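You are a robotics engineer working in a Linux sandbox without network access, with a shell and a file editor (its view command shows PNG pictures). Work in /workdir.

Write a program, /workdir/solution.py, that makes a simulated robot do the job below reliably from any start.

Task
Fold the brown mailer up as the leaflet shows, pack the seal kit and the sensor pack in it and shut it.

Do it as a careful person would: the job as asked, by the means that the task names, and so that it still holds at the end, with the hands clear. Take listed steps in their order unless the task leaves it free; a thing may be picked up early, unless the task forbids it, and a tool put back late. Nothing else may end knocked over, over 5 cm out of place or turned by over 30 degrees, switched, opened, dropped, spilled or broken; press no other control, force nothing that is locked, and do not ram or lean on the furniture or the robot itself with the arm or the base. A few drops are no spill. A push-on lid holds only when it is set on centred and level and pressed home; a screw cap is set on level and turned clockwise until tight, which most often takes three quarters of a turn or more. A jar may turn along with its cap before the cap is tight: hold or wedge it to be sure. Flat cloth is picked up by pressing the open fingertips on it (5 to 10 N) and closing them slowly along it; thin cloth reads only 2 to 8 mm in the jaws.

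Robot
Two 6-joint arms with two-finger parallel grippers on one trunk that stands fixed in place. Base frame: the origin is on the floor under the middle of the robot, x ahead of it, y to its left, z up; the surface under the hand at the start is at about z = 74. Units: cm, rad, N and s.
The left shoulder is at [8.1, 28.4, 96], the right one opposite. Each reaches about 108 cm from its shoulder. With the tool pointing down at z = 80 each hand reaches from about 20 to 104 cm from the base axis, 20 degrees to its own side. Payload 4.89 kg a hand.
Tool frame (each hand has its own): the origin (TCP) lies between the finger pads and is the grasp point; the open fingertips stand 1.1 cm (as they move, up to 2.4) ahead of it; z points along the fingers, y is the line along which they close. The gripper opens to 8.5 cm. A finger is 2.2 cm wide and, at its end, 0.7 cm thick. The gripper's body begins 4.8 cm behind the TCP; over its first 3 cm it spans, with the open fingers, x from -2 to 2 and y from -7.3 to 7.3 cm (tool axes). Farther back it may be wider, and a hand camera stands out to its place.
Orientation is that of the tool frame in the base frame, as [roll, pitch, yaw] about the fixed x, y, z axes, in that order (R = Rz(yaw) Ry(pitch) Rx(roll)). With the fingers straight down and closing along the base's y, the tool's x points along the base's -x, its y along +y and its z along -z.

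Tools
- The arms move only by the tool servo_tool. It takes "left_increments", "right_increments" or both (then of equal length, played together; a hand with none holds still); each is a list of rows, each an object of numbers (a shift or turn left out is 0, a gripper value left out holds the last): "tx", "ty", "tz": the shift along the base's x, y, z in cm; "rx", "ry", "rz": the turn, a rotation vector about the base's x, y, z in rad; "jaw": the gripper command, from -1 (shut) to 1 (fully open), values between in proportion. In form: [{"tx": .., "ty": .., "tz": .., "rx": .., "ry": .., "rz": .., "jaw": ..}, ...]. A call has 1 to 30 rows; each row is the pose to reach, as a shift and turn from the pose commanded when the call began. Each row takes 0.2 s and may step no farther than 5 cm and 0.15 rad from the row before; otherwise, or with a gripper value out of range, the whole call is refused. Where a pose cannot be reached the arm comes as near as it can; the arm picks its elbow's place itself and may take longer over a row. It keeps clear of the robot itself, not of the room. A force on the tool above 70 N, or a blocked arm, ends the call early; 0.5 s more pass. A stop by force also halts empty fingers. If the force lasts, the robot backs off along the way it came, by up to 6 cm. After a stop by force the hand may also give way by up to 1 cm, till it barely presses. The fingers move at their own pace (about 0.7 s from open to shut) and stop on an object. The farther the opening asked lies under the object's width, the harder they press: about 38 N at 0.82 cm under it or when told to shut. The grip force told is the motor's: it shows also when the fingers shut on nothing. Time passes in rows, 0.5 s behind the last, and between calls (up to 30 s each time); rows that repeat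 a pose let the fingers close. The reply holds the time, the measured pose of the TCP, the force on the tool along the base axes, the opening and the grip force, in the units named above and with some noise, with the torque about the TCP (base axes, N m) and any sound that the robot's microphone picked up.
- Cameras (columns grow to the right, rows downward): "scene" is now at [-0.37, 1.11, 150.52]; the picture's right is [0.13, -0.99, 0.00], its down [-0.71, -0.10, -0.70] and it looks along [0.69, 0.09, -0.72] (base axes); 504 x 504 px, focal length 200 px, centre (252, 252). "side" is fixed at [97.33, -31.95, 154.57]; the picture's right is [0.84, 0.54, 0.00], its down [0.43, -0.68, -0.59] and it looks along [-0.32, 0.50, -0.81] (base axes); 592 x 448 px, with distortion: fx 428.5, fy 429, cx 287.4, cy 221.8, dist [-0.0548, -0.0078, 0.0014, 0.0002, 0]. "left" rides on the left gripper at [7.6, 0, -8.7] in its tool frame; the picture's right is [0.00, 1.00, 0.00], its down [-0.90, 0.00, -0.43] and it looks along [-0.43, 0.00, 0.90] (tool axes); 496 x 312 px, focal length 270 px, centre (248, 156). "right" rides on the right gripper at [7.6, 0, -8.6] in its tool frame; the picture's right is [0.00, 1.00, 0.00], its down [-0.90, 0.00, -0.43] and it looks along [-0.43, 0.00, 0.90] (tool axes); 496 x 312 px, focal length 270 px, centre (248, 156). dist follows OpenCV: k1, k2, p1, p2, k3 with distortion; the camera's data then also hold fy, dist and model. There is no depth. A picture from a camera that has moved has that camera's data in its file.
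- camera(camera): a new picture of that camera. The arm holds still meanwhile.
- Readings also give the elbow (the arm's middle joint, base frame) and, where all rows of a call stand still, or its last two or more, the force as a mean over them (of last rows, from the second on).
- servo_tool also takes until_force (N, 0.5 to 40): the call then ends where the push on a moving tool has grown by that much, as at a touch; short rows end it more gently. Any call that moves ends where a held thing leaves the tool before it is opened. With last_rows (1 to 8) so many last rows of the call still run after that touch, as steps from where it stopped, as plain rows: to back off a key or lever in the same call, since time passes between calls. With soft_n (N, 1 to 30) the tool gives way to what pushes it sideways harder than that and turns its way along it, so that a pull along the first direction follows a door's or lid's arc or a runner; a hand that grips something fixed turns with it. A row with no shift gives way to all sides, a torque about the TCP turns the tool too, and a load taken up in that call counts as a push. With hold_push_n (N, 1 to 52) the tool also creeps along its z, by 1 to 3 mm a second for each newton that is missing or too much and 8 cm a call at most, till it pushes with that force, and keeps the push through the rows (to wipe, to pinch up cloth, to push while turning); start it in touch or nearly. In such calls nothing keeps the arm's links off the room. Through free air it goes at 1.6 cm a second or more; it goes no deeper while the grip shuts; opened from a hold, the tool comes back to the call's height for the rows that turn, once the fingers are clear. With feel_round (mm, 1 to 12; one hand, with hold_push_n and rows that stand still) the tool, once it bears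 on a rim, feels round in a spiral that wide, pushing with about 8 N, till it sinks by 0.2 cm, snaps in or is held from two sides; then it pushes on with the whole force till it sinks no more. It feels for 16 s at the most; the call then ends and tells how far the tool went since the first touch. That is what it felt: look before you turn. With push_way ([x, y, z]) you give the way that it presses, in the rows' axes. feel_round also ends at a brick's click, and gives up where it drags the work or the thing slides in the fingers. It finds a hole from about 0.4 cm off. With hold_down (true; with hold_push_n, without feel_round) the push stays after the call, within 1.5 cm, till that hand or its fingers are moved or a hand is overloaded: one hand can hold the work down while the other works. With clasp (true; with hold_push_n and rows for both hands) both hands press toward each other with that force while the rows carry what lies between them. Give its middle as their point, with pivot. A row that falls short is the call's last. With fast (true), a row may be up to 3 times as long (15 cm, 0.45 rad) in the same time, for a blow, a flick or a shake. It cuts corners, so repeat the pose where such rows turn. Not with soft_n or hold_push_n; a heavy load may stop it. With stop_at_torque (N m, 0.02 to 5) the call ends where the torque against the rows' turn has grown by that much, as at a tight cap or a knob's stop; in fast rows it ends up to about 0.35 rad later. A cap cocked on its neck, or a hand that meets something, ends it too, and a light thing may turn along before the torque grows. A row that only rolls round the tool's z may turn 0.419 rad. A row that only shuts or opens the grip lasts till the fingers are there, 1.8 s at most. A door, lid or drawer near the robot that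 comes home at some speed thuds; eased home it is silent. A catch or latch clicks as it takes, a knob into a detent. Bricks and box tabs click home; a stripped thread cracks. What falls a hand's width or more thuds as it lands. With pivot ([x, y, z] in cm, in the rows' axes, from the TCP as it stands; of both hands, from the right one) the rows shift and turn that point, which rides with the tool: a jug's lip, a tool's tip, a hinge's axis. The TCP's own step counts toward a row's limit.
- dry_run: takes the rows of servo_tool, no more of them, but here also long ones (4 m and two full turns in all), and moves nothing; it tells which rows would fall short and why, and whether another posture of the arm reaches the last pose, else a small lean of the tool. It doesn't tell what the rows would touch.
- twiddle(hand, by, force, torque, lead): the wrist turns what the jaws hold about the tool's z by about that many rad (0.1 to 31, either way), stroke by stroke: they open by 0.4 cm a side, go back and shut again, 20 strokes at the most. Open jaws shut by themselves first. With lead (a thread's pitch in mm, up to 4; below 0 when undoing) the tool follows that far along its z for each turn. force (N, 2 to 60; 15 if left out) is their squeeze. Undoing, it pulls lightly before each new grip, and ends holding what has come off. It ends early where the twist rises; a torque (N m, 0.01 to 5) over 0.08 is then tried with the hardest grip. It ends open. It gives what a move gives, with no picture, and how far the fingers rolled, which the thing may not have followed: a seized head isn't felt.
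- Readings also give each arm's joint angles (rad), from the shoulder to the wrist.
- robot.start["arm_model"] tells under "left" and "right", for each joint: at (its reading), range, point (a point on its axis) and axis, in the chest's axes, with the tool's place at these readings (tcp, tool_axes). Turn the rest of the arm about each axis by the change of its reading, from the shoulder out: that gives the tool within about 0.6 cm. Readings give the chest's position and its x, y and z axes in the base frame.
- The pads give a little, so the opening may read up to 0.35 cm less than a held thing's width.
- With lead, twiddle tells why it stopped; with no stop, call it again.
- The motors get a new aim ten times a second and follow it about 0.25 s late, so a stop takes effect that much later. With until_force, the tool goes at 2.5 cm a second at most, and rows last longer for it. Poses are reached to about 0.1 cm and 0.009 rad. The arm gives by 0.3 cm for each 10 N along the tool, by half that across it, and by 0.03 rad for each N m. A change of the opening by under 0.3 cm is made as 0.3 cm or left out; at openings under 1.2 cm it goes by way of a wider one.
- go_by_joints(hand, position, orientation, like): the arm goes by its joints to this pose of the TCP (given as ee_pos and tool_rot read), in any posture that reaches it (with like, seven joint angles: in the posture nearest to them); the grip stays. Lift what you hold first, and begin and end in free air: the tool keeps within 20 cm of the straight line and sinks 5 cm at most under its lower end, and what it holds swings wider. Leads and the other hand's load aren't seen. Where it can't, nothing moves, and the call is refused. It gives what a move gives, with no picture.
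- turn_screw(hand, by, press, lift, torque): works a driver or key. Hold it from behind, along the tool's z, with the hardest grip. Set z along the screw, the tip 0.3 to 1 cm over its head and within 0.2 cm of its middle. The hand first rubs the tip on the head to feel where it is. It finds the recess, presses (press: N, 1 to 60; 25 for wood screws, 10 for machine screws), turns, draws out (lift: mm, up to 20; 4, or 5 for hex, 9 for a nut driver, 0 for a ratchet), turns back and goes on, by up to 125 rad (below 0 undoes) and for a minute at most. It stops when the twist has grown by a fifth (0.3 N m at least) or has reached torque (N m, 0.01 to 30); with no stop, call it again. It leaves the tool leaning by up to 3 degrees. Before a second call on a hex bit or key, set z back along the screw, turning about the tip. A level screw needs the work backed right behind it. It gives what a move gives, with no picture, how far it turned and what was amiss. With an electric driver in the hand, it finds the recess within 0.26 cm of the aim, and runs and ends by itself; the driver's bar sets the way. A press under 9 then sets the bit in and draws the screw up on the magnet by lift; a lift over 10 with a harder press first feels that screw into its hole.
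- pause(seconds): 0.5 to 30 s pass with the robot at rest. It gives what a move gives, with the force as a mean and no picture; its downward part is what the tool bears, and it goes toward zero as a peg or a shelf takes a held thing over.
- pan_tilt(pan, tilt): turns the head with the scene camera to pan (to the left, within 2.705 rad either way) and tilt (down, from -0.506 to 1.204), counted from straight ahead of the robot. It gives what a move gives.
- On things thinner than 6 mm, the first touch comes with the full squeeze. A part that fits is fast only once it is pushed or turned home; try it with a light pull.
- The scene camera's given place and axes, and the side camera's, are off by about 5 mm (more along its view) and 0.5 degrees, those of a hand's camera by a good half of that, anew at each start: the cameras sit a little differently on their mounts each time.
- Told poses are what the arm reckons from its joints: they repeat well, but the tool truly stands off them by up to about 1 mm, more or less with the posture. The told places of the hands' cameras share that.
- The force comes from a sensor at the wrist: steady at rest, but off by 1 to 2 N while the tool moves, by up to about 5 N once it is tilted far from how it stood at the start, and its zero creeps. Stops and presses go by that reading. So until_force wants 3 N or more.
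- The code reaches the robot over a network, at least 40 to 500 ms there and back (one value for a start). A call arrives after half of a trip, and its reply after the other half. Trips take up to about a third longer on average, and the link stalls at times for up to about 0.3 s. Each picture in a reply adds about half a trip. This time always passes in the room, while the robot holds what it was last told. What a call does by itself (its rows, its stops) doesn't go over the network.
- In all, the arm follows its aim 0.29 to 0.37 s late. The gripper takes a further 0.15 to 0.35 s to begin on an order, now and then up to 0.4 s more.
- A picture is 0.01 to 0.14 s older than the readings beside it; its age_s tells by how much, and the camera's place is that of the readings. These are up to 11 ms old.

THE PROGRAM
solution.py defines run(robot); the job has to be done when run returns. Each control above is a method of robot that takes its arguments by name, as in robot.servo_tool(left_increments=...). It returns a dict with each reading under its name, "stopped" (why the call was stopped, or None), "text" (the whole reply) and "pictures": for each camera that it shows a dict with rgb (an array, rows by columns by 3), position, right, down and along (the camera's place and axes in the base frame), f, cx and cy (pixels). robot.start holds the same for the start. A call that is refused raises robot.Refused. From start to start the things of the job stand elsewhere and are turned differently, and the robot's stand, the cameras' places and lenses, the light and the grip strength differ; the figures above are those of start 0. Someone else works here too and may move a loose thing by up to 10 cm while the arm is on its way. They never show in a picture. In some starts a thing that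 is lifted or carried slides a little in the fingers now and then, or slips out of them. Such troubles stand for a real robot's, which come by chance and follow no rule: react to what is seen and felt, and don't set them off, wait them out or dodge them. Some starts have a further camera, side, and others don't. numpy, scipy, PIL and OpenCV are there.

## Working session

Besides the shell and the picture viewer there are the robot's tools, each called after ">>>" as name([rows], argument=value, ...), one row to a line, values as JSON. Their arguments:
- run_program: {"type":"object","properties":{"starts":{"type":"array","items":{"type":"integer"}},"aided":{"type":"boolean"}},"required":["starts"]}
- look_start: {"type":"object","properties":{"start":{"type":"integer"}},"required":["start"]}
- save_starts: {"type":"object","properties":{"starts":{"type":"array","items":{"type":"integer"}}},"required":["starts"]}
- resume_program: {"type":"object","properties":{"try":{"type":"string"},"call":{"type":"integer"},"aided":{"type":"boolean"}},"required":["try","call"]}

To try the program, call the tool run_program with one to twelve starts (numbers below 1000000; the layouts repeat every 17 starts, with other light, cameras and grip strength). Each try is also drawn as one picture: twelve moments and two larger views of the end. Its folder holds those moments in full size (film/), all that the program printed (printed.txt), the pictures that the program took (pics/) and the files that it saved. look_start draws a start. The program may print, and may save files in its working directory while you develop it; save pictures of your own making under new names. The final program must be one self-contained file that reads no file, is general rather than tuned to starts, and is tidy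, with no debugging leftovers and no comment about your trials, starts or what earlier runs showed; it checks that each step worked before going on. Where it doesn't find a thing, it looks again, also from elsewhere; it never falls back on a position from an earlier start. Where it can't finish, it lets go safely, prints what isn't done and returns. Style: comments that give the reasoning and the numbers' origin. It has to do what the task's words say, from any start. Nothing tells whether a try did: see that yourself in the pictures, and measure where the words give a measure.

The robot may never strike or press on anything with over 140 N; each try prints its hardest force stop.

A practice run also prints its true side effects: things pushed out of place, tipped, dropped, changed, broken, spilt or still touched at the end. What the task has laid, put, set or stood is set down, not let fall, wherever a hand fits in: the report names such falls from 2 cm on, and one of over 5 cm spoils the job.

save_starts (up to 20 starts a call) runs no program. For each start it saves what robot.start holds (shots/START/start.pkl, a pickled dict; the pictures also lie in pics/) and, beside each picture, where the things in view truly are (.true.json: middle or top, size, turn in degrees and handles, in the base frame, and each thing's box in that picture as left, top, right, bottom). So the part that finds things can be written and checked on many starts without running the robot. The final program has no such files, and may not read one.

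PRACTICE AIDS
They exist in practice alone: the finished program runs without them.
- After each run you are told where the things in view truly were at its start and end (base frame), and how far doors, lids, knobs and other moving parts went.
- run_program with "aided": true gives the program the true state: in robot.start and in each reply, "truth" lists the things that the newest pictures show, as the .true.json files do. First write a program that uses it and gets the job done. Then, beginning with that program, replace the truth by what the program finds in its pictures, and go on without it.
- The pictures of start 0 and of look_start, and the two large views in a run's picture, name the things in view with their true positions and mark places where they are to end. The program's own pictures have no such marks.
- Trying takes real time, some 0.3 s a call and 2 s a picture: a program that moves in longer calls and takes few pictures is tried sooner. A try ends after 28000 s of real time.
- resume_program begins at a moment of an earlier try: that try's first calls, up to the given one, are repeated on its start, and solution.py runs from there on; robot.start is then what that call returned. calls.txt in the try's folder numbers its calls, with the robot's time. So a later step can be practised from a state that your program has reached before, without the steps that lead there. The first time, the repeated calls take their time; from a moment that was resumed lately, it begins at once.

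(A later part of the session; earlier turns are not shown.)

```bash
cd /workdir && ls && cat /tmp/p.txt | head -80 && wc -l src/*.py && wc runs/032_start*/log.txt
```

```text
build.py
dev_old.py
fake.py
gauge.py
geo.py
gview.py
inhand.py
inhand2.py
inhand3.py
jumps.py
kin.py
kv.py
lg.sh
lib0.py
my
perturb.py
pics
rect.py
runs
shots
sim.py
smoke.py
solution.py
src
src_bak1
src_bak2
src_bak3
start0
state.py
stats.py
t.py
t_close_old.py
t_full.py
v1.py
v2.py
v3.py
Traceback (most recent call last):
  File "/workdir/perturb.py", line 3, in <module>
    from gauge import looks
  File "/workdir/gauge.py", line 4, in <module>
    W=float(sys.argv[1]); BASE=float(sys.argv[2])
ValueError: could not convert string to float: '030_start4'
  256 src/a_motion.py
   57 src/b_mailer.py
  275 src/c_vision.py
  111 src/d_eyes.py
  116 src/dev.py
  355 src/e_fold.py
  150 src/f_pack.py
  141 src/g_job.py
 1461 total
   392   7747  43103 runs/032_start10/log.txt
   394   7632  42261 runs/032_start6/log.txt
   463   9009  50031 runs/032_start7/log.txt
  1249  24388 135395 total
```

```bash
cd /workdir && cat src/a_motion.py src/b_mailer.py
```

```text
"""Folds the brown mailer, packs the seal kit and the sensor pack in it and shuts it.

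The order is the leaflet's: front and back up, ears in, sides up and rolled in, (items in,) wings
and flap, lid. For each fold one hand pins the card to the top and the other bends the panel well
past its final angle, because a crease springs back. After each step both hand cameras fit a model
of the mailer to what they see, and a step that has not worked is done again from there.

Lengths are in cm, angles in degrees, forces in N.
"""
from collections import namedtuple
from functools import partial

import cv2
import numpy as np
from scipy.spatial.transform import Rotation

HANDS = ("left", "right")
OTHER = {"left": "right", "right": "left"}
X, Y, Z = np.eye(3)
TABLE = 74.0        # the top's height, as given
HIGH = TABLE + 24   # a TCP at this height clears the upright lid and flap (20.7 cm)
CARD = 0.28         # the board's thickness, as the jaws read it
PAD_HALF = 1.1      # half a finger's width, as given
PAD_THICK = 0.7     # a finger's thickness at its end, as given


class Trouble(Exception):
    """The job cannot go on."""


class Failed(Trouble):
    """This attempt at a step went wrong; another may work."""


# ---------------------------------------------------------------- geometry and motion

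def vec(*v):
    return np.array(v, float)


def unit(v):
    v = np.asarray(v, float)
    return v / np.linalg.norm(v)


def rot(axis, deg):
    return Rotation.from_rotvec(unit(axis) * np.radians(deg)).as_matrix()


def rotvec(R):
    return Rotation.from_matrix(R).as_rotvec()


def wrap(deg):
    return (deg + 180.0) % 360.0 - 180.0


def heading(deg):
    return vec(np.cos(np.radians(deg)), np.sin(np.radians(deg)), 0)


def tool(camera, lean=X, deg=0.0):
    """Fingers down with the hand camera toward `camera`, then the wrist leant toward `lean`."""
    x = unit(camera)
    return rot(np.cross(Z, lean), deg) @ np.column_stack([x, np.cross(-Z, x), -Z])


def tip_ahead(gap):
    """How far the fingertips stand ahead of the TCP: they swing on links, between the given 1.1 and 2.4."""
    return float(np.interp(gap, [0, 2.1, 4.3, 6.4, 8.5], [2.4, 2.37, 2.15, 1.75, 1.1]))


def bulk(R, way, depth):
    """How far the last `depth` cm of the shut fingers stand out along `way` from their tip's middle.
    The sections (half width, thickness, distance from the tip) follow a finger's outline."""
    x, y, z = np.asarray(way, float) @ R
    sections = (PAD_HALF, PAD_THICK, 0.0), (1.3, 1.25, 0.6), (1.3, 1.25 + 0.43 * (depth - 0.6), depth)
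    return max(abs(x) * a + abs(y) * b - z * c for a, b, c in sections)


def split_turn(R):
    """An orientation as a lean (rotation vector) after a spin from 'camera toward the robot'."""
    axis = np.cross(-Z, R[:, 2])
    lean = axis / max(np.linalg.norm(axis), 1e-9) * np.arccos(np.clip(-R[2, 2], -1, 1))
    x = Rotation.from_rotvec(-lean).apply(R[:, 0])
    return lean, np.degrees(np.arctan2(-x[1], -x[0]))


def join_turn(lean, spin):
    return Rotation.from_rotvec(lean).as_matrix() @ tool(-heading(spin))


class Frame:
    """A frame lying on the top. It turns fingertip poses into poses: (TCP, tool axes, opening)."""

    def __init__(self, x=0.0, y=0.0, yaw=0.0):
        self.origin, self.yaw, self.R = vec(x, y, TABLE), yaw, rot(Z, yaw)

    def world(self, p):
        return self.origin + np.asarray(p, float) @ self.R.T

    def local(self, p):
        return (np.asarray(p, float) - self.origin) @ self.R

    def near(self, other, distance, deg):
        return np.linalg.norm(self.origin - other.origin) < distance and abs(wrap(self.yaw - other.yaw)) < deg

    def pose(self, p, R, gap=0.0, at=(0.0, 0.0)):
        """The pose that puts the point `at` (tool x, y) of the fingertips' end plane on p."""
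        return self.world(p - R @ vec(*at, tip_ahead(gap))), self.R @ R, gap


def drawn_back(pose, distance):
    p, R, gap = pose
    return p - distance * R[:, 2], R, gap


class Arms:
    """Both arms, commanded by absolute poses."""

    def __init__(self, robot):
        self.robot = robot
        self.reply = robot.start
        self.aim = {h: (*self.measured(h), self.gap(h)) for h in HANDS}
        self.clicks = 0

    def measured(self, hand):
        return (np.array(self.reply[hand + "_ee_pos"], float),
                Rotation.from_euler("xyz", self.reply[hand + "_tool_rot"]).as_matrix())

    def gap(self, hand):
        return float(np.clip(self.reply[hand + "_finger_gap"], 0, 8.5))

    def squeezes(self, hand):
        """Whether the jaws press on something at least as thick as half the card."""
        return self.reply[hand + "_gripper_force"] > 4 and self.gap(hand) > CARD / 2

    def force(self, hand):
        return np.array(self.reply.get(hand + "_mean force", self.reply[hand + "_contact_force"]), float)

    def tip(self, hand, at=(0.0, 0.0)):
        p, R = self.measured(hand)
        return p + R @ vec(*at, tip_ahead(self.gap(hand)))

    def rows(self, hand, poses, step, turn):
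        """Poses joined by straight lines, in rows of at most `step` cm and `turn` rad."""
        p0, R0, _ = self.aim[hand]
        rows = []
        for p, R, gap in poses:
            w = rotvec(R @ R0.T)
            n = int(max(1, np.ceil(np.linalg.norm(p - p0) / step), np.ceil(np.linalg.norm(w) / turn)))
            rows += [(p0 + f * (p - p0), Rotation.from_rotvec(f * w).as_matrix() @ R0, gap)
                     for f in np.arange(1, n + 1) / n]
            p0, R0 = p, R
        return rows

    def increments(self, hand, rows):
        p0, R0, _ = self.aim[hand]
        keys = ("tx", "ty", "tz", "rx", "ry", "rz", "jaw")
        return [dict(zip(keys, map(float, [*(p - p0), *rotvec(R @ R0.T), np.clip(gap / 4.25 - 1, -1, 1)])))
                for p, R, gap in rows]

    def move(self, hand, *poses, step=4.0, turn=0.12, **options):
        return self.move_both({hand: poses}, step, turn, **options)

    def move_both(self, paths, step=4.0, turn=0.12, **options):
        """Runs the paths as far as they are in reach. Tells whether until_force ended them."""
        todo = {h: self.rows(h, poses, step, turn) for h, poses in paths.items()}
        for _ in range(60):
            n = min(30, max(len(rows) for rows in todo.values()))
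            now = {h: (rows + rows[-1:] * n)[:n] for h, rows in todo.items()}
            self.reply = self.robot.servo_tool(
                **{h + "_increments": self.increments(h, rows) for h, rows in now.items()}, **options)
            self.clicks += str(self.reply.get("heard", "")).count("click")
            why = self.reply["stopped"] or ""
            short = any("out of reach" in key for key in self.reply)
            exact = not (why or short or "hold_push_n" in options)
            for h, rows in now.items():
                self.aim[h] = rows[-1] if exact else (*self.measured(h), rows[-1][2])
            if "held thing" in why:
                # Card that lay against both fingers counts as held, so its leaving ends a call.
                n = int(why.split("row ")[1].split()[0].strip(":,")) - 1
                todo = {h: self.rows(h, rows[n:] or rows[-1:], step, turn) for h, rows in todo.items()}
            elif "as much as was asked" in why:
                return True
            elif why:
                raise Failed(why.split(";")[0])
            elif short or all(len(rows) <= n for rows in todo.values()):
                return False
            else:
                todo = {h: rows[n:] or rows[-1:] for h, rows in todo.items()}
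        raise Failed("a move did not come to its end")

    def shifted(self, hand, by, gap=None):
        p, R, now = self.aim[hand]
        return p + by, R, now if gap is None else gap

    def stay(self, hand, rows, gap=None, **options):
        self.move(hand, *[self.shifted(hand, 0, gap)] * rows, **options)

    def wait(self, seconds):
        self.reply = self.robot.pause(seconds=seconds)

    def settle(self, hand):
        """In free air, takes the measured pose as the commanded one: a press leaves them apart."""
        self.stay(hand, 2)
        self.aim[hand] = *self.measured(hand), self.aim[hand][2]

    def route(self, hand, goal, height):
        """Up to `height`, across, and down. The spin never passes the last joint's end stop."""
        (p0, R0, gap0), (p1, R1, gap1) = self.aim[hand], goal
        a, b = vec(*p0[:2], max(p0[2], height)), vec(*p1[:2], max(p1[2], height))
        (lean0, spin0), (lean1, spin1) = split_turn(R0), split_turn(R1)
        n = int(1 + (abs(spin1 - spin0) + np.degrees(np.linalg.norm(lean1 - lean0))) // 20)
        across = [(a + f * (b - a), join_turn(lean0 + f * (lean1 - lean0), spin0 + f * (spin1 - spin0)), gap1)
                  for f in np.arange(1, n + 1) / n]
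        return [(a, R0, gap0)] + across + [goal]

    def travel_both(self, goals, height=HIGH):
        self.move_both({h: self.route(h, goal, height) + [goal] * 2 for h, goal in goals.items()})

    def travel(self, hand, goal, height=HIGH):
        """Goes to a pose in free air, and makes sure of having reached it."""
        self.travel_both({hand: goal}, height)
        if np.linalg.norm(self.measured(hand)[0] - goal[0]) > 0.2:
            self.settle(hand)
            self.move(hand, goal, goal)
        if np.linalg.norm(self.measured(hand)[0] - goal[0]) > 1.0:
            raise Failed(f"the {hand} hand could not get to its place")

    def approach(self, hand, goal, run_up, height=HIGH):
        """Goes to a pose near the mailer, the last `run_up` cm gently and the way the fingers point."""
        self.travel(hand, drawn_back(goal, run_up), height)
        if self.move(hand, goal, step=0.5, until_force=8):
            raise Failed(f"something is in the {hand} hand's way")

    def land(self, hand, depth, force, step):
        """Creeps down till it touches; until_force wants 3 N or more."""
        if not self.move(hand, self.shifted(hand, -depth * Z), step=step, until_force=force):
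            raise Failed(f"the {hand} hand found nothing under it")

    def press(self, hand, force, keep=False):
        self.stay(hand, 5, hold_push_n=force, push_way=[0, 0, -1], hold_down=keep)

    def release(self, hand, drift=0.0):
        """Ends a press. The aim lies up to 1.5 cm deeper than the hand, so it rises by more."""
        self.move(hand, self.shifted(hand, 3.0 * Z + drift), step=0.6)
        self.settle(hand)

    def back_off(self, hand):
        """Lets go of any card and draws the fingers out the way they point."""
        if self.squeezes(hand):
            self.stay(hand, 5, gap=self.gap(hand) + 2)
        if self.aim[hand][0][2] < HIGH:
            self.move(hand, drawn_back(self.aim[hand], 8), step=1.0)
        self.settle(hand)


# ---------------------------------------------------------------- the mailer

# The blank, in the mailer's frame: x along its length, y toward the lid, origin mid-base. The
# sizes were measured on it in hand camera pictures; hinges lie at half the board's thickness.
HALF_X, HALF_Y, WALL = 8.8, 5.25, 5.45
LID, FLAP, EAR = 10.2, 4.85, 4.85
EAR_X, WING_X = 8.5, 7.7            # hinges of the ears and of the lid's wings
OUTER, RIM, INNER = 5.5, 0.73, 5.22  # a rolled side: outer wall, wall top and inner wall
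TOP = OUTER + CARD                   # height of a rolled side
SIDES = {"left": -1, "right": 1}     # once the box is turned, each side faces the hand of its name


def blank():
    """Panels as name: (parent, a point of the hinge, the way away from it, flat outline)."""
    def mirrored(half):
        return half + [(-x, y) for x, y in half[::-1]]

    def strip(x0, x1, y):
        return [(x0, -y), (x1, -y), (x1, y), (x0, y)]
    top = HALF_Y + WALL
    notch = [(1.1 * np.cos(a), -top + 1.1 * np.sin(a)) for a in np.radians([0, 30, 60, 85])]
    panels = {
        "base": (None, (0, 0), X, strip(-HALF_X, HALF_X, HALF_Y)),
        "front": ("base", (0, -HALF_Y), -Y, mirrored([(EAR_X, -HALF_Y), (EAR_X, -top)] + notch)),
        "back": ("base", (0, HALF_Y), Y, mirrored([(EAR_X, HALF_Y), (EAR_X, top)])),
        "lid": ("back", (0, top), Y, mirrored([(WING_X, top), (WING_X, top + LID)])),
        "flap": ("lid", (0, top + LID), Y, mirrored([(7.2, 20.9), (7.2, 24.0), (6.7, 25.25), (5.5, 25.75)])),
    }
    rim, inner, end = HALF_X + OUTER, HALF_X + OUTER + RIM, HALF_X + OUTER + RIM + INNER
    ear = [(EAR_X, 5.6), (EAR_X + EAR, 5.6), (EAR_X + EAR, 8.95), (10.8, 10.4), (EAR_X, 10.5)]
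    tabbed = [(inner, 4.9), (end, 4.6), (end, 3.6), (end + 0.3, 3.4), (end + 0.3, 2.0), (end, 1.8)]
    wing = [(WING_X, 11.0), (9.3, 11.5), (10, 12), (11, 13.2), (12.25, 15), (12.25, 18.5), (WING_X, 20.2)]
    for side, s in SIDES.items():
        for name, parent, hinge, outline in (
                ("front ear", "front", EAR_X, [(x, -y) for x, y in ear]),
                ("back ear", "back", EAR_X, ear),
                ("wing", "lid", WING_X, wing),
                ("outer", "base", HALF_X, strip(HALF_X, rim, 5.4)),
                ("rim", side + " outer", rim, strip(rim, inner, 4.9)),
                ("inner", side + " rim", inner, tabbed + [(x, -y) for x, y in tabbed[::-1]])):
            panels[f"{side} {name}"] = (parent, (s * hinge, 0), s * X, [(s * x, y) for x, y in outline])
    return panels


PANELS = blank()


def fold(angles):
    """Each panel's (R, t), which takes its flat points to their place at these hinge angles."""
    placed = {}
    for name, (parent, hinge, out, _) in PANELS.items():
        R0, t0 = placed.get(parent, (np.eye(3), np.zeros(3)))
        pivot, R = vec(*hinge, CARD / 2), rot(np.cross(out, Z), angles.get(name, 0.0))
        placed[name] = R0 @ R, t0 + R0 @ (pivot - R @ pivot)
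    return placed
```

```bash
cd /workdir && cat src/c_vision.py src/d_eyes.py
```

```text
# ---------------------------------------------------------------- pictures

# "Warmth" is log(red / blue) over that of the grey top. In bright and dim light of any cast it is
# 0.4 to 0.7 on card, over 1.3 on the orange pack and under -0.9 on the blue kit.
CARD_WARMTH = 0.24
# The items' sizes are those that the jaws and the hand cameras measure.
ITEMS = {"seal kit": dict(size=vec(7.2, 5.0), label=vec(5.1, 3.9), warmth=-0.6),
         "sensor pack": dict(size=vec(8.0, 4.4), label=vec(5.85, 3.3), warmth=1.05)}
ITEM_HEIGHT = 1.6
PER_CM = 2      # pixels to the cm in plans of the top
PLAN_X, PLAN_Y = np.meshgrid(np.arange(25, 115, 1 / PER_CM), np.arange(-65, 65, 1 / PER_CM))


class View:
    """One picture: where points fall in it, and what its pixels are made of."""

    def __init__(self, picture, mount, cast=None):
        self.told = np.array(picture["position"], float)
        self.axes = np.column_stack([picture[k] for k in ("right", "down", "along")])
        self.f, self.centre = picture["f"], vec(picture["cx"], picture["cy"]) - 0.5
        self.mount = mount      # the camera's true shift and turn in its own axes, and its blur (pixels)
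        rgb = cv2.GaussianBlur(picture["rgb"].astype(np.float32), (0, 0), 0.6)
        self.light = rgb.mean(axis=2)
        warmth = np.log((rgb[..., 0] + 8) / (rgb[..., 2] + 8))
        if cast is None:
            # The commonest warmth on the cool side of the picture is that of the top.
            lit = warmth[self.light > 45]
            cast = np.median(lit[np.abs(lit - np.percentile(lit, 35)) < 0.12])
        self.cast, self.warmth = cast, warmth - np.float32(cast)
        self.seen = np.ones(warmth.shape, np.uint8)

    def camera(self):
        turn = Rotation.from_rotvec(self.mount[3:6], degrees=True).as_matrix()
        return self.told + self.axes @ self.mount[:3], self.axes @ turn

    def project(self, points):
        position, axes = self.camera()
        q = (points - position) @ axes
        return self.centre + self.f * q[..., :2] / np.maximum(q[..., 2:], 1.0)

    def onto(self, pixels, height):
        """The x and y at which the rays through these pixels pass a height."""
        position, axes = self.camera()
        rays = np.c_[(pixels - self.centre) / self.f, np.ones(len(pixels))] @ axes.T
        return position[:2] + rays[:, :2] * (height - position[2]) / rays[:, 2:]

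    def hide_gripper(self, p, R, gap, own):
        """Leaves out a gripper, with a margin for the camera's mount. Of its own it sees the fingers."""
        tip = tip_ahead(gap) + 0.7
        finger = (gap / 2 - 0.4, tip), (gap / 2 + 1.6, tip), (gap / 2 + 4.5, -4), (0, -4), (7.5, -4 if own else -8)
        parts = [[(x, s * y, z) for y, z in finger for x in (-1.7, 1.7)] for s in (-1, 1)]
        if not own:
            wrist = [(x, y, z) for x in (-5, 5) for y in (-5, 5) for z in (-5, -28)]
            parts.append(wrist + [(10.5, 0, -7), (10.5, 0, -13)])
        for part in parts:
            pixels = np.clip(self.project(p + np.array(part) @ R.T), -4000, 4000)
            cv2.fillConvexPoly(self.seen, cv2.convexHull(pixels.astype(np.int32)), 0)

    def card(self):
        """1 on card, -1 on anything else, 0 where the fingers are in the way."""
        return np.where(self.warmth > CARD_WARMTH, 1, -1).astype(np.float32) * self.seen

    def plan(self, image):
        """An image of this view as it lies on the top: rows run along y, columns along x."""
        return sample(image, self.project(np.dstack([PLAN_X, PLAN_Y, np.full_like(PLAN_X, TABLE)])))


def sample(image, pixels):
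    return cv2.remap(image.astype(np.float32), pixels.astype(np.float32), None, cv2.INTER_LINEAR)


def table_edge(view):
    """The x of the top's front edge. Its black band is the darkest thin line across the view."""
    xs = PLAN_X[0]
    light = np.median(view.plan(view.light)[np.abs(PLAN_Y[:, 0]) < 40], axis=0)
    near = np.arange(4 * PER_CM, np.searchsorted(xs, 80))
    band = near[np.argmin(light[near] / np.minimum(light[near - 3 * PER_CM], light[near + 3 * PER_CM]))]
    rise = light[band:band + 3 * PER_CM + 1]
    return float(xs[band + np.argmax(rise > (rise[0] + rise[-1]) / 2)])


def prisms(box, angles):
    """Each panel's outline in the room, as (lower face, upper face)."""
    placed = fold(angles)
    return [box.world(np.array([[(*p, z) for p in PANELS[name][3]] for z in (0, CARD)]) @ R.T + t)
            for name, (R, t) in placed.items()]


def paint(shape, faces):
    """The silhouette of prisms given in pixels."""
    mask = np.zeros(shape, np.uint8)
    for pair in faces:
        lower, upper = np.round(np.clip(pair, -4000, 8000) * 16).astype(np.int32)
        for polygon in [lower, upper, *np.stack([lower, upper, np.roll(upper, 1, 0), np.roll(lower, 1, 0)], 1)]:
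            cv2.fillPoly(mask, [polygon], 1, shift=4)
    return mask


def silhouette(view, box, angles, scale=1):
    faces = [(view.project(p) + 0.5) * scale - 0.5 for p in prisms(box, angles)]
    return paint([n * scale for n in view.seen.shape], faces)


def search(view, angles, near):
    """The mailer's rough place, with a score of up to 1: its silhouette, as it would look at `near`,
    is tried on the plan at every place and turn."""
    card, size, best = view.plan(view.card()), 40 * PER_CM, (0.0, None)
    card = cv2.copyMakeBorder(card, *[size] * 4, cv2.BORDER_CONSTANT, value=0)
    for yaw in range(-180, 180, 5):
        box = Frame(*near[:2], yaw)
        flat = [view.onto(view.project(p).reshape(-1, 2), TABLE).reshape(2, -1, 2) for p in prisms(box, angles)]
        inside = paint((2 * size + 1,) * 2, [(p - near[:2]) * PER_CM + size for p in flat]).astype(np.float32)
        # Card in a band round the silhouette counts against it, or a wooden top would match too.
        shape = 2 * inside - cv2.dilate(inside, np.ones((5 * PER_CM + 1,) * 2))
        _, score, _, (column, row) = cv2.minMaxLoc(cv2.matchTemplate(card, shape, cv2.TM_CCORR))
        if score / np.abs(shape).sum() > best[0]:
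            best = score / np.abs(shape).sum(), Frame(PLAN_X[row, column], PLAN_Y[row, column], yaw)
    return best


def edge_points(spacing=0.6):
    """Points round both faces of every panel: their panel, flat place and the way along the edge."""
    points = []
    for i, (*_, outline) in enumerate(PANELS.values()):
        for a, b in zip(np.array(outline), np.roll(outline, -1, 0)):
            n = int(np.linalg.norm(b - a) / spacing)
            points += [(i, *(a + (k + 0.5) / n * (b - a)), z, *unit(b - a), 0) for k in range(n) for z in (0, CARD)]
    points = np.array(points)
    return points[:, 0].astype(int), points[:, 1:4], points[:, 4:]


EDGE_PANEL, EDGE_POINT, EDGE_WAY = edge_points()


def edges_in_room(box, angles, along=0.0):
    R, t = (np.array(a)[EDGE_PANEL] for a in zip(*fold(angles).values()))
    return box.world(np.einsum("nij,nj->ni", R, EDGE_POINT + along * EDGE_WAY) + t)


def edges_in_view(view, box, angles):
    """The edge points' pixels, and the edges' normals there."""
    pixels = view.project(edges_in_room(box, angles))
    way = view.project(edges_in_room(box, angles, 0.1)) - pixels
    return pixels, way[:, ::-1] * (1, -1) / np.maximum(np.linalg.norm(way, axis=1, keepdims=True), 1e-6)


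def match_edges(view, box, angles, reach):
    """The model's points that lie on its silhouette, their normals, and how far along these the
    card's outline is in the picture (nan where there is none within `reach` pixels)."""
    fine = 4
    mask = silhouette(view, box, angles, fine)
    pixels, normal = edges_in_view(view, box, angles)

    def covered(offset):
        at = np.round((pixels + offset * normal + 0.5) * fine - 0.5).astype(int)
        return mask[np.clip(at[:, 1], 0, mask.shape[0] - 1), np.clip(at[:, 0], 0, mask.shape[1] - 1)].astype(int)
    outward = (covered(-0.5) & covered(-2.5)) - (covered(0.5) | covered(2.5)) == 1
    inward = (covered(0.5) & covered(2.5)) - (covered(-0.5) | covered(-2.5)) == 1
    normal[inward] *= -1
    steps = np.arange(-reach, reach + 0.1, 0.5)
    lines = pixels[:, None] + steps[:, None] * normal[:, None]
    keep = np.flatnonzero((outward | inward) & (sample(view.seen, lines).min(axis=1) > 0.99))
    if not len(keep):
        return keep, normal[keep], pixels[keep], np.zeros(0)
    over = sample(view.warmth, lines[keep]) - CARD_WARMTH
    crossing = (over[:, :-1] > 0) & (over[:, 1:] <= 0)
    at = np.where(crossing, steps[:-1] + 0.5 * over[:, :-1] / np.maximum(over[:, :-1] - over[:, 1:], 1e-6), np.inf)
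    offset = at[np.arange(len(keep)), np.abs(at).argmin(axis=1)]
    return keep, normal[keep], pixels[keep], np.where(np.isfinite(offset), offset, np.nan)


def fit(views, box, angles, mounts=()):
    """Fits the mailer's place, and these cameras' mounts, to the card's outline. Folded hinges may
    give a little. Returns the place and the share of the model's outline that the pictures confirm."""
    free = [hinge for hinge in angles if angles[hinge]]

    def unpack(x):
        for mount, values in zip(mounts, x[3 + len(free):].reshape(-1, 7)):
            mount[:] = values
        return Frame(*x[:3]), {**angles, **dict(zip(free, x[3:]))}

    x = np.concatenate([[*box.origin[:2], box.yaw], [angles[hinge] for hinge in free], *mounts])
    prior = np.concatenate([x[:3 + len(free)], np.zeros(7 * len(mounts))])
    # The mounts are told to be off by about 3 mm and 0.3 degrees; blur moves an outline by 0.5 pixel.
    spread = np.concatenate([[50, 50, 90], np.full(len(free), 4.0), *[[0.3] * 6 + [0.5]] * len(mounts)])
    for reach in (16, 10, 6, 4, 3, 3):
        matches = [match_edges(view, *unpack(x), reach) for view in views]

        def residuals(x):
            points = edges_in_room(*unpack(x))
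            r = np.concatenate([((view.project(points[keep]) - pixels) * normal).sum(axis=1) + view.mount[6] - offset
                                for view, (keep, normal, pixels, offset) in zip(views, matches)])
            return r[~np.isnan(r)]
        r = residuals(x)
        J = np.column_stack([(residuals(x + 1e-3 * d) - r) / 1e-3 for d in np.eye(len(x))])
        step = np.zeros(len(x))
        for _ in range(4):
            weighted = J.T / (1 + ((r + J @ step) / (reach / 4)) ** 2)      # far-off matches count little
            step = -np.linalg.solve(weighted @ J + np.diag(spread ** -2.0), weighted @ r + (x - prior) / spread ** 2)
        x = x + step
    total = sum(len(keep) for keep, *_ in matches)
    return unpack(x)[0], float(np.sum(np.abs(residuals(x)) < 2.0) / max(total, 60))


def gauge(views, box, angles, hinge, expected):
    """Measures a hinge by trying all its angles. Card is often seen against card, so beside the
    silhouette, any step in light or warmth across the edges that the hinge moves counts."""
    shifts = edges_in_room(box, {**angles, hinge: 60}) - edges_in_room(box, {**angles, hinge: 0})
    moving = np.abs(shifts).max(axis=1) > 0.8
    degs = np.arange(-10.0, 111.0, 2.0)
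    # Shadows make steps as well, so the expected angle has the benefit of the doubt.
    scores = 0.22 * moving.sum() * (np.abs(degs - expected) < 15)
    for view in views:
        card, images = view.card(), (np.log(view.light + 10), view.warmth)
        for i, deg in enumerate(degs):
            state = {**angles, hinge: deg}
            pixels, normal = (a[moving] for a in edges_in_view(view, box, state))
            across = pixels[:, None] + vec(-1.2, 1.2)[:, None] * normal[:, None]
            step = sum(np.abs(np.diff(sample(image, across))[:, 0]) for image in images)
            scores[i] += sample(view.seen, across).min(axis=1) @ (np.tanh(step / 0.25) - 0.3)
            scores[i] += 0.1 * np.sum(card * silhouette(view, box, state))
    return float(degs[scores.argmax()])


def measure(views, box, angles, hinges, mounts=()):
    """The mailer's place and angles, with `hinges` gauged (parents first), and the share confirmed."""
    expected, angles = angles, dict(angles)
    box, share = fit(views, box, angles, mounts)
    for _ in range(2 if hinges else 0):
        for hinge in (name for name in PANELS if name in hinges):
            angles[hinge] = gauge(views, box, angles, hinge, expected.get(hinge, 0))
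        box, share = fit(views, box, angles, mounts)
    return box, angles, share


# The middle of an item's upper face, the yaw of its length, whether all of it was seen, and how
# many times farther off than assumed its label's width shows it to be (None without a label).
Sight = namedtuple("Sight", "middle yaw whole scale")


def find_item(view, name, height):
    """The sight of an item whose upper face is at about this height, or None."""
    item, found = ITEMS[name], []
    colour = view.warmth / item["warmth"]

    def shapes(level, holes):
        mask = cv2.morphologyEx((colour > level).astype(np.uint8), cv2.MORPH_CLOSE, np.ones((3, 3)))
        contours, links = cv2.findContours(mask, cv2.RETR_CCOMP, cv2.CHAIN_APPROX_SIMPLE)
        for contour, link in zip(contours, links[0] if contours else ()):
            hull = cv2.convexHull(contour)
            if (link[3] >= 0) == holes and cv2.contourArea(hull) > 60:
                flat = view.onto(hull[:, 0].astype(float), height).astype(np.float32)
                middle, sides, deg = cv2.minAreaRect(flat)
                if 35 < middle[0] < 110 and abs(middle[1]) < 62:      # on the top, not in the room behind
                    filled = cv2.contourArea(flat) > 0.85 * sides[0] * sides[1]
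                    yield vec(*middle, height), deg + 90 * (sides[1] > sides[0]), np.sort(sides)[::-1], filled

    def colour_past_ends(middle, yaw, length):
        points = [[middle + s * (length / 2 + 0.45) * heading(yaw) + v * heading(yaw + 90) for v in (-1, 0, 1)]
                  for s in (-1, 1)]
        return np.median(sample(colour, view.project(np.array(points))), axis=1).min()

    # The white label is a hole in the item's colour on the middle of its upper face.
    for middle, yaw, size, filled in shapes(0.6, holes=True):
        misfit = np.abs(size / item["label"] - 1).max()
        if filled and misfit < 0.2 and colour_past_ends(middle, yaw, size[0]) > 1:
            found.append((misfit, Sight(middle, yaw, True, item["label"][1] / size[1])))
    # Half hidden or upside down, it is still a patch of colour, which its sides make a little larger.
    for middle, yaw, size, filled in shapes(1.1, holes=False):
        misfit = np.abs(size - item["size"] - 0.4).max()
        if misfit < 2.0:
            found.append((1 + misfit, Sight(middle, yaw, filled and misfit < 0.7, None)))
    return min(found, key=lambda f: f[0])[1] if found else None


class Eyes:
    """Keeps track of the mailer's place and folds, and finds the items."""

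    CAMERA = vec(7.6, 0, -8.7)      # a hand camera's place in its tool's frame, as given
    SIGHT = vec(-0.326, 0, 0.945)   # a line of sight of it that passes well above the fingers
    MATCH = 0.65                    # a true fit confirms over three quarters of the outline

    def __init__(self, arms):
        self.arms = arms
        self.mounts = {camera: np.zeros(7) for camera in ("scene", *HANDS)}
        self.casts = {}
        self.calibrated = False
        self.edge = None        # x of the top's front edge
        self.box = None         # the mailer's frame
        self.folds = {}         # the angles of its hinges

    def picture(self, camera):
        arms = self.arms
        picture = arms.robot.camera(camera=camera)["pictures"][camera]
        # A camera's first picture is a wide one, in which the grey top prevails and gives the cast.
        view = View(picture, self.mounts[camera], self.casts.get(camera))
        self.casts[camera] = view.cast
        for hand in HANDS:
            view.hide_gripper(*arms.measured(hand), arms.gap(hand), hand == camera)
        return view

    def withdraw(self, *hands):
        """Takes hands out to their sides, from where they overlook their halves of the top."""
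        x = self.edge + 5 if self.edge else 55
        self.arms.travel_both({h: (vec(x, -SIDES[h] * 36, TABLE + 32), tool(-X), 8.5) for h in hands})

    def outlook(self, hand, azimuth=118, lean=22, distance=46):
        """The pose from which a hand's camera sees all of the mailer, obliquely from its own side."""
        middle = np.vstack([faces[0] for faces in prisms(self.box, self.folds)]).mean(axis=0)
        out = heading(-SIDES[hand] * azimuth)
        R = tool(out, out, lean)
        return middle - R @ (distance * self.SIGHT + self.CAMERA), R, 8.5

    def find_mailer(self):
        """Searches the whole top with the head's camera."""
        self.withdraw(*HANDS)
        for pan, tilt in ((0.0, 0.85), (0.3, 0.7), (-0.3, 1.0)):
            self.arms.reply = self.arms.robot.pan_tilt(pan=pan, tilt=tilt)
            view = self.picture("scene")
            self.edge = self.edge or table_edge(view)
            score, box = search(view, self.folds, (self.box or Frame(self.edge + 18)).origin)
            if score > 0.55:
                self.box = fit([view], box, self.folds)[0]
                return
        raise Trouble("the mailer is not to be seen")

    def look(self, *hinges):
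        """Measures the mailer's place, and these hinges, with both hands' cameras."""
        mounts = () if self.calibrated else [self.mounts[h] for h in HANDS]
        if self.folds.get("back"):
            hinges += ("back",)     # it carries the tall lid, so a slight sag changes the outline much
        for azimuth in (118, 118, 145, 100):
            self.arms.travel_both({h: self.outlook(h, azimuth) for h in HANDS})
            box, folds, share = measure([self.picture(h) for h in HANDS], self.box, self.folds, hinges, mounts)
            if share > self.MATCH:
                self.box, self.folds = box, folds
                return
            for mount in mounts:
                mount[:] = 0
            self.find_mailer()
        raise Trouble("the mailer does not look as it should")

    def confirm(self, hand):
        """Makes sure with one hand's camera that nobody has moved the mailer since the last look."""
        self.arms.travel_both({hand: self.outlook(hand)})
        box, share = fit([self.picture(hand)], self.box, self.folds)
        if share < self.MATCH or not box.near(self.box, 0.8, 3):    # twice one camera's error
            raise Failed("the mailer has moved")

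    def calibrate(self):
        """Finds how the hand cameras sit on their mounts, from views of the flat blank. An error
        of a mount turns with the hand while the blank stays, so the views differ in spin."""
        views = []
        for hand in HANDS:
            s = -SIDES[hand]
            for azimuth, aside, height in ((80, 8, 17), (255, 13, 19)):
                place = self.box.origin + vec(-5, 3 + s * aside, height)
                self.arms.travel_both({hand: (place, tool(heading(s * azimuth)), 8.5)}, TABLE + 15)
                views.append(self.picture(hand))
            self.arms.travel_both({hand: self.outlook(hand)}, TABLE + 15)
            views.append(self.picture(hand))
        box, share = fit(views, self.box, {}, [self.mounts[h] for h in HANDS])
        if share < 0.85:
            raise Failed("the views of the blank disagree")
        self.box, self.calibrated = box, True

    def survey(self, *names):
        """Sights of items that lie on the top. It looks from more places till it has seen them whole."""
        found = {}
        for ahead, aside in ((5, 36), (14, 22), (2, 46), (22, 38), (2, 16)):
            x = min(self.edge + ahead, 78)
            self.arms.travel_both({h: (vec(x, -SIDES[h] * aside, TABLE + 32), tool(-X), 8.5) for h in HANDS})
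            for view in map(self.picture, HANDS):
                for name in names:
                    sight = find_item(view, name, TABLE + ITEM_HEIGHT)
                    if sight and not (name in found and found[name].whole):
                        found[name] = sight
            if all(name in found and found[name].whole for name in names):
                break
        self.withdraw(*HANDS)
        for name in names:
            if name not in found:
                raise Trouble(f"the {name} is not to be seen")
        return found
```

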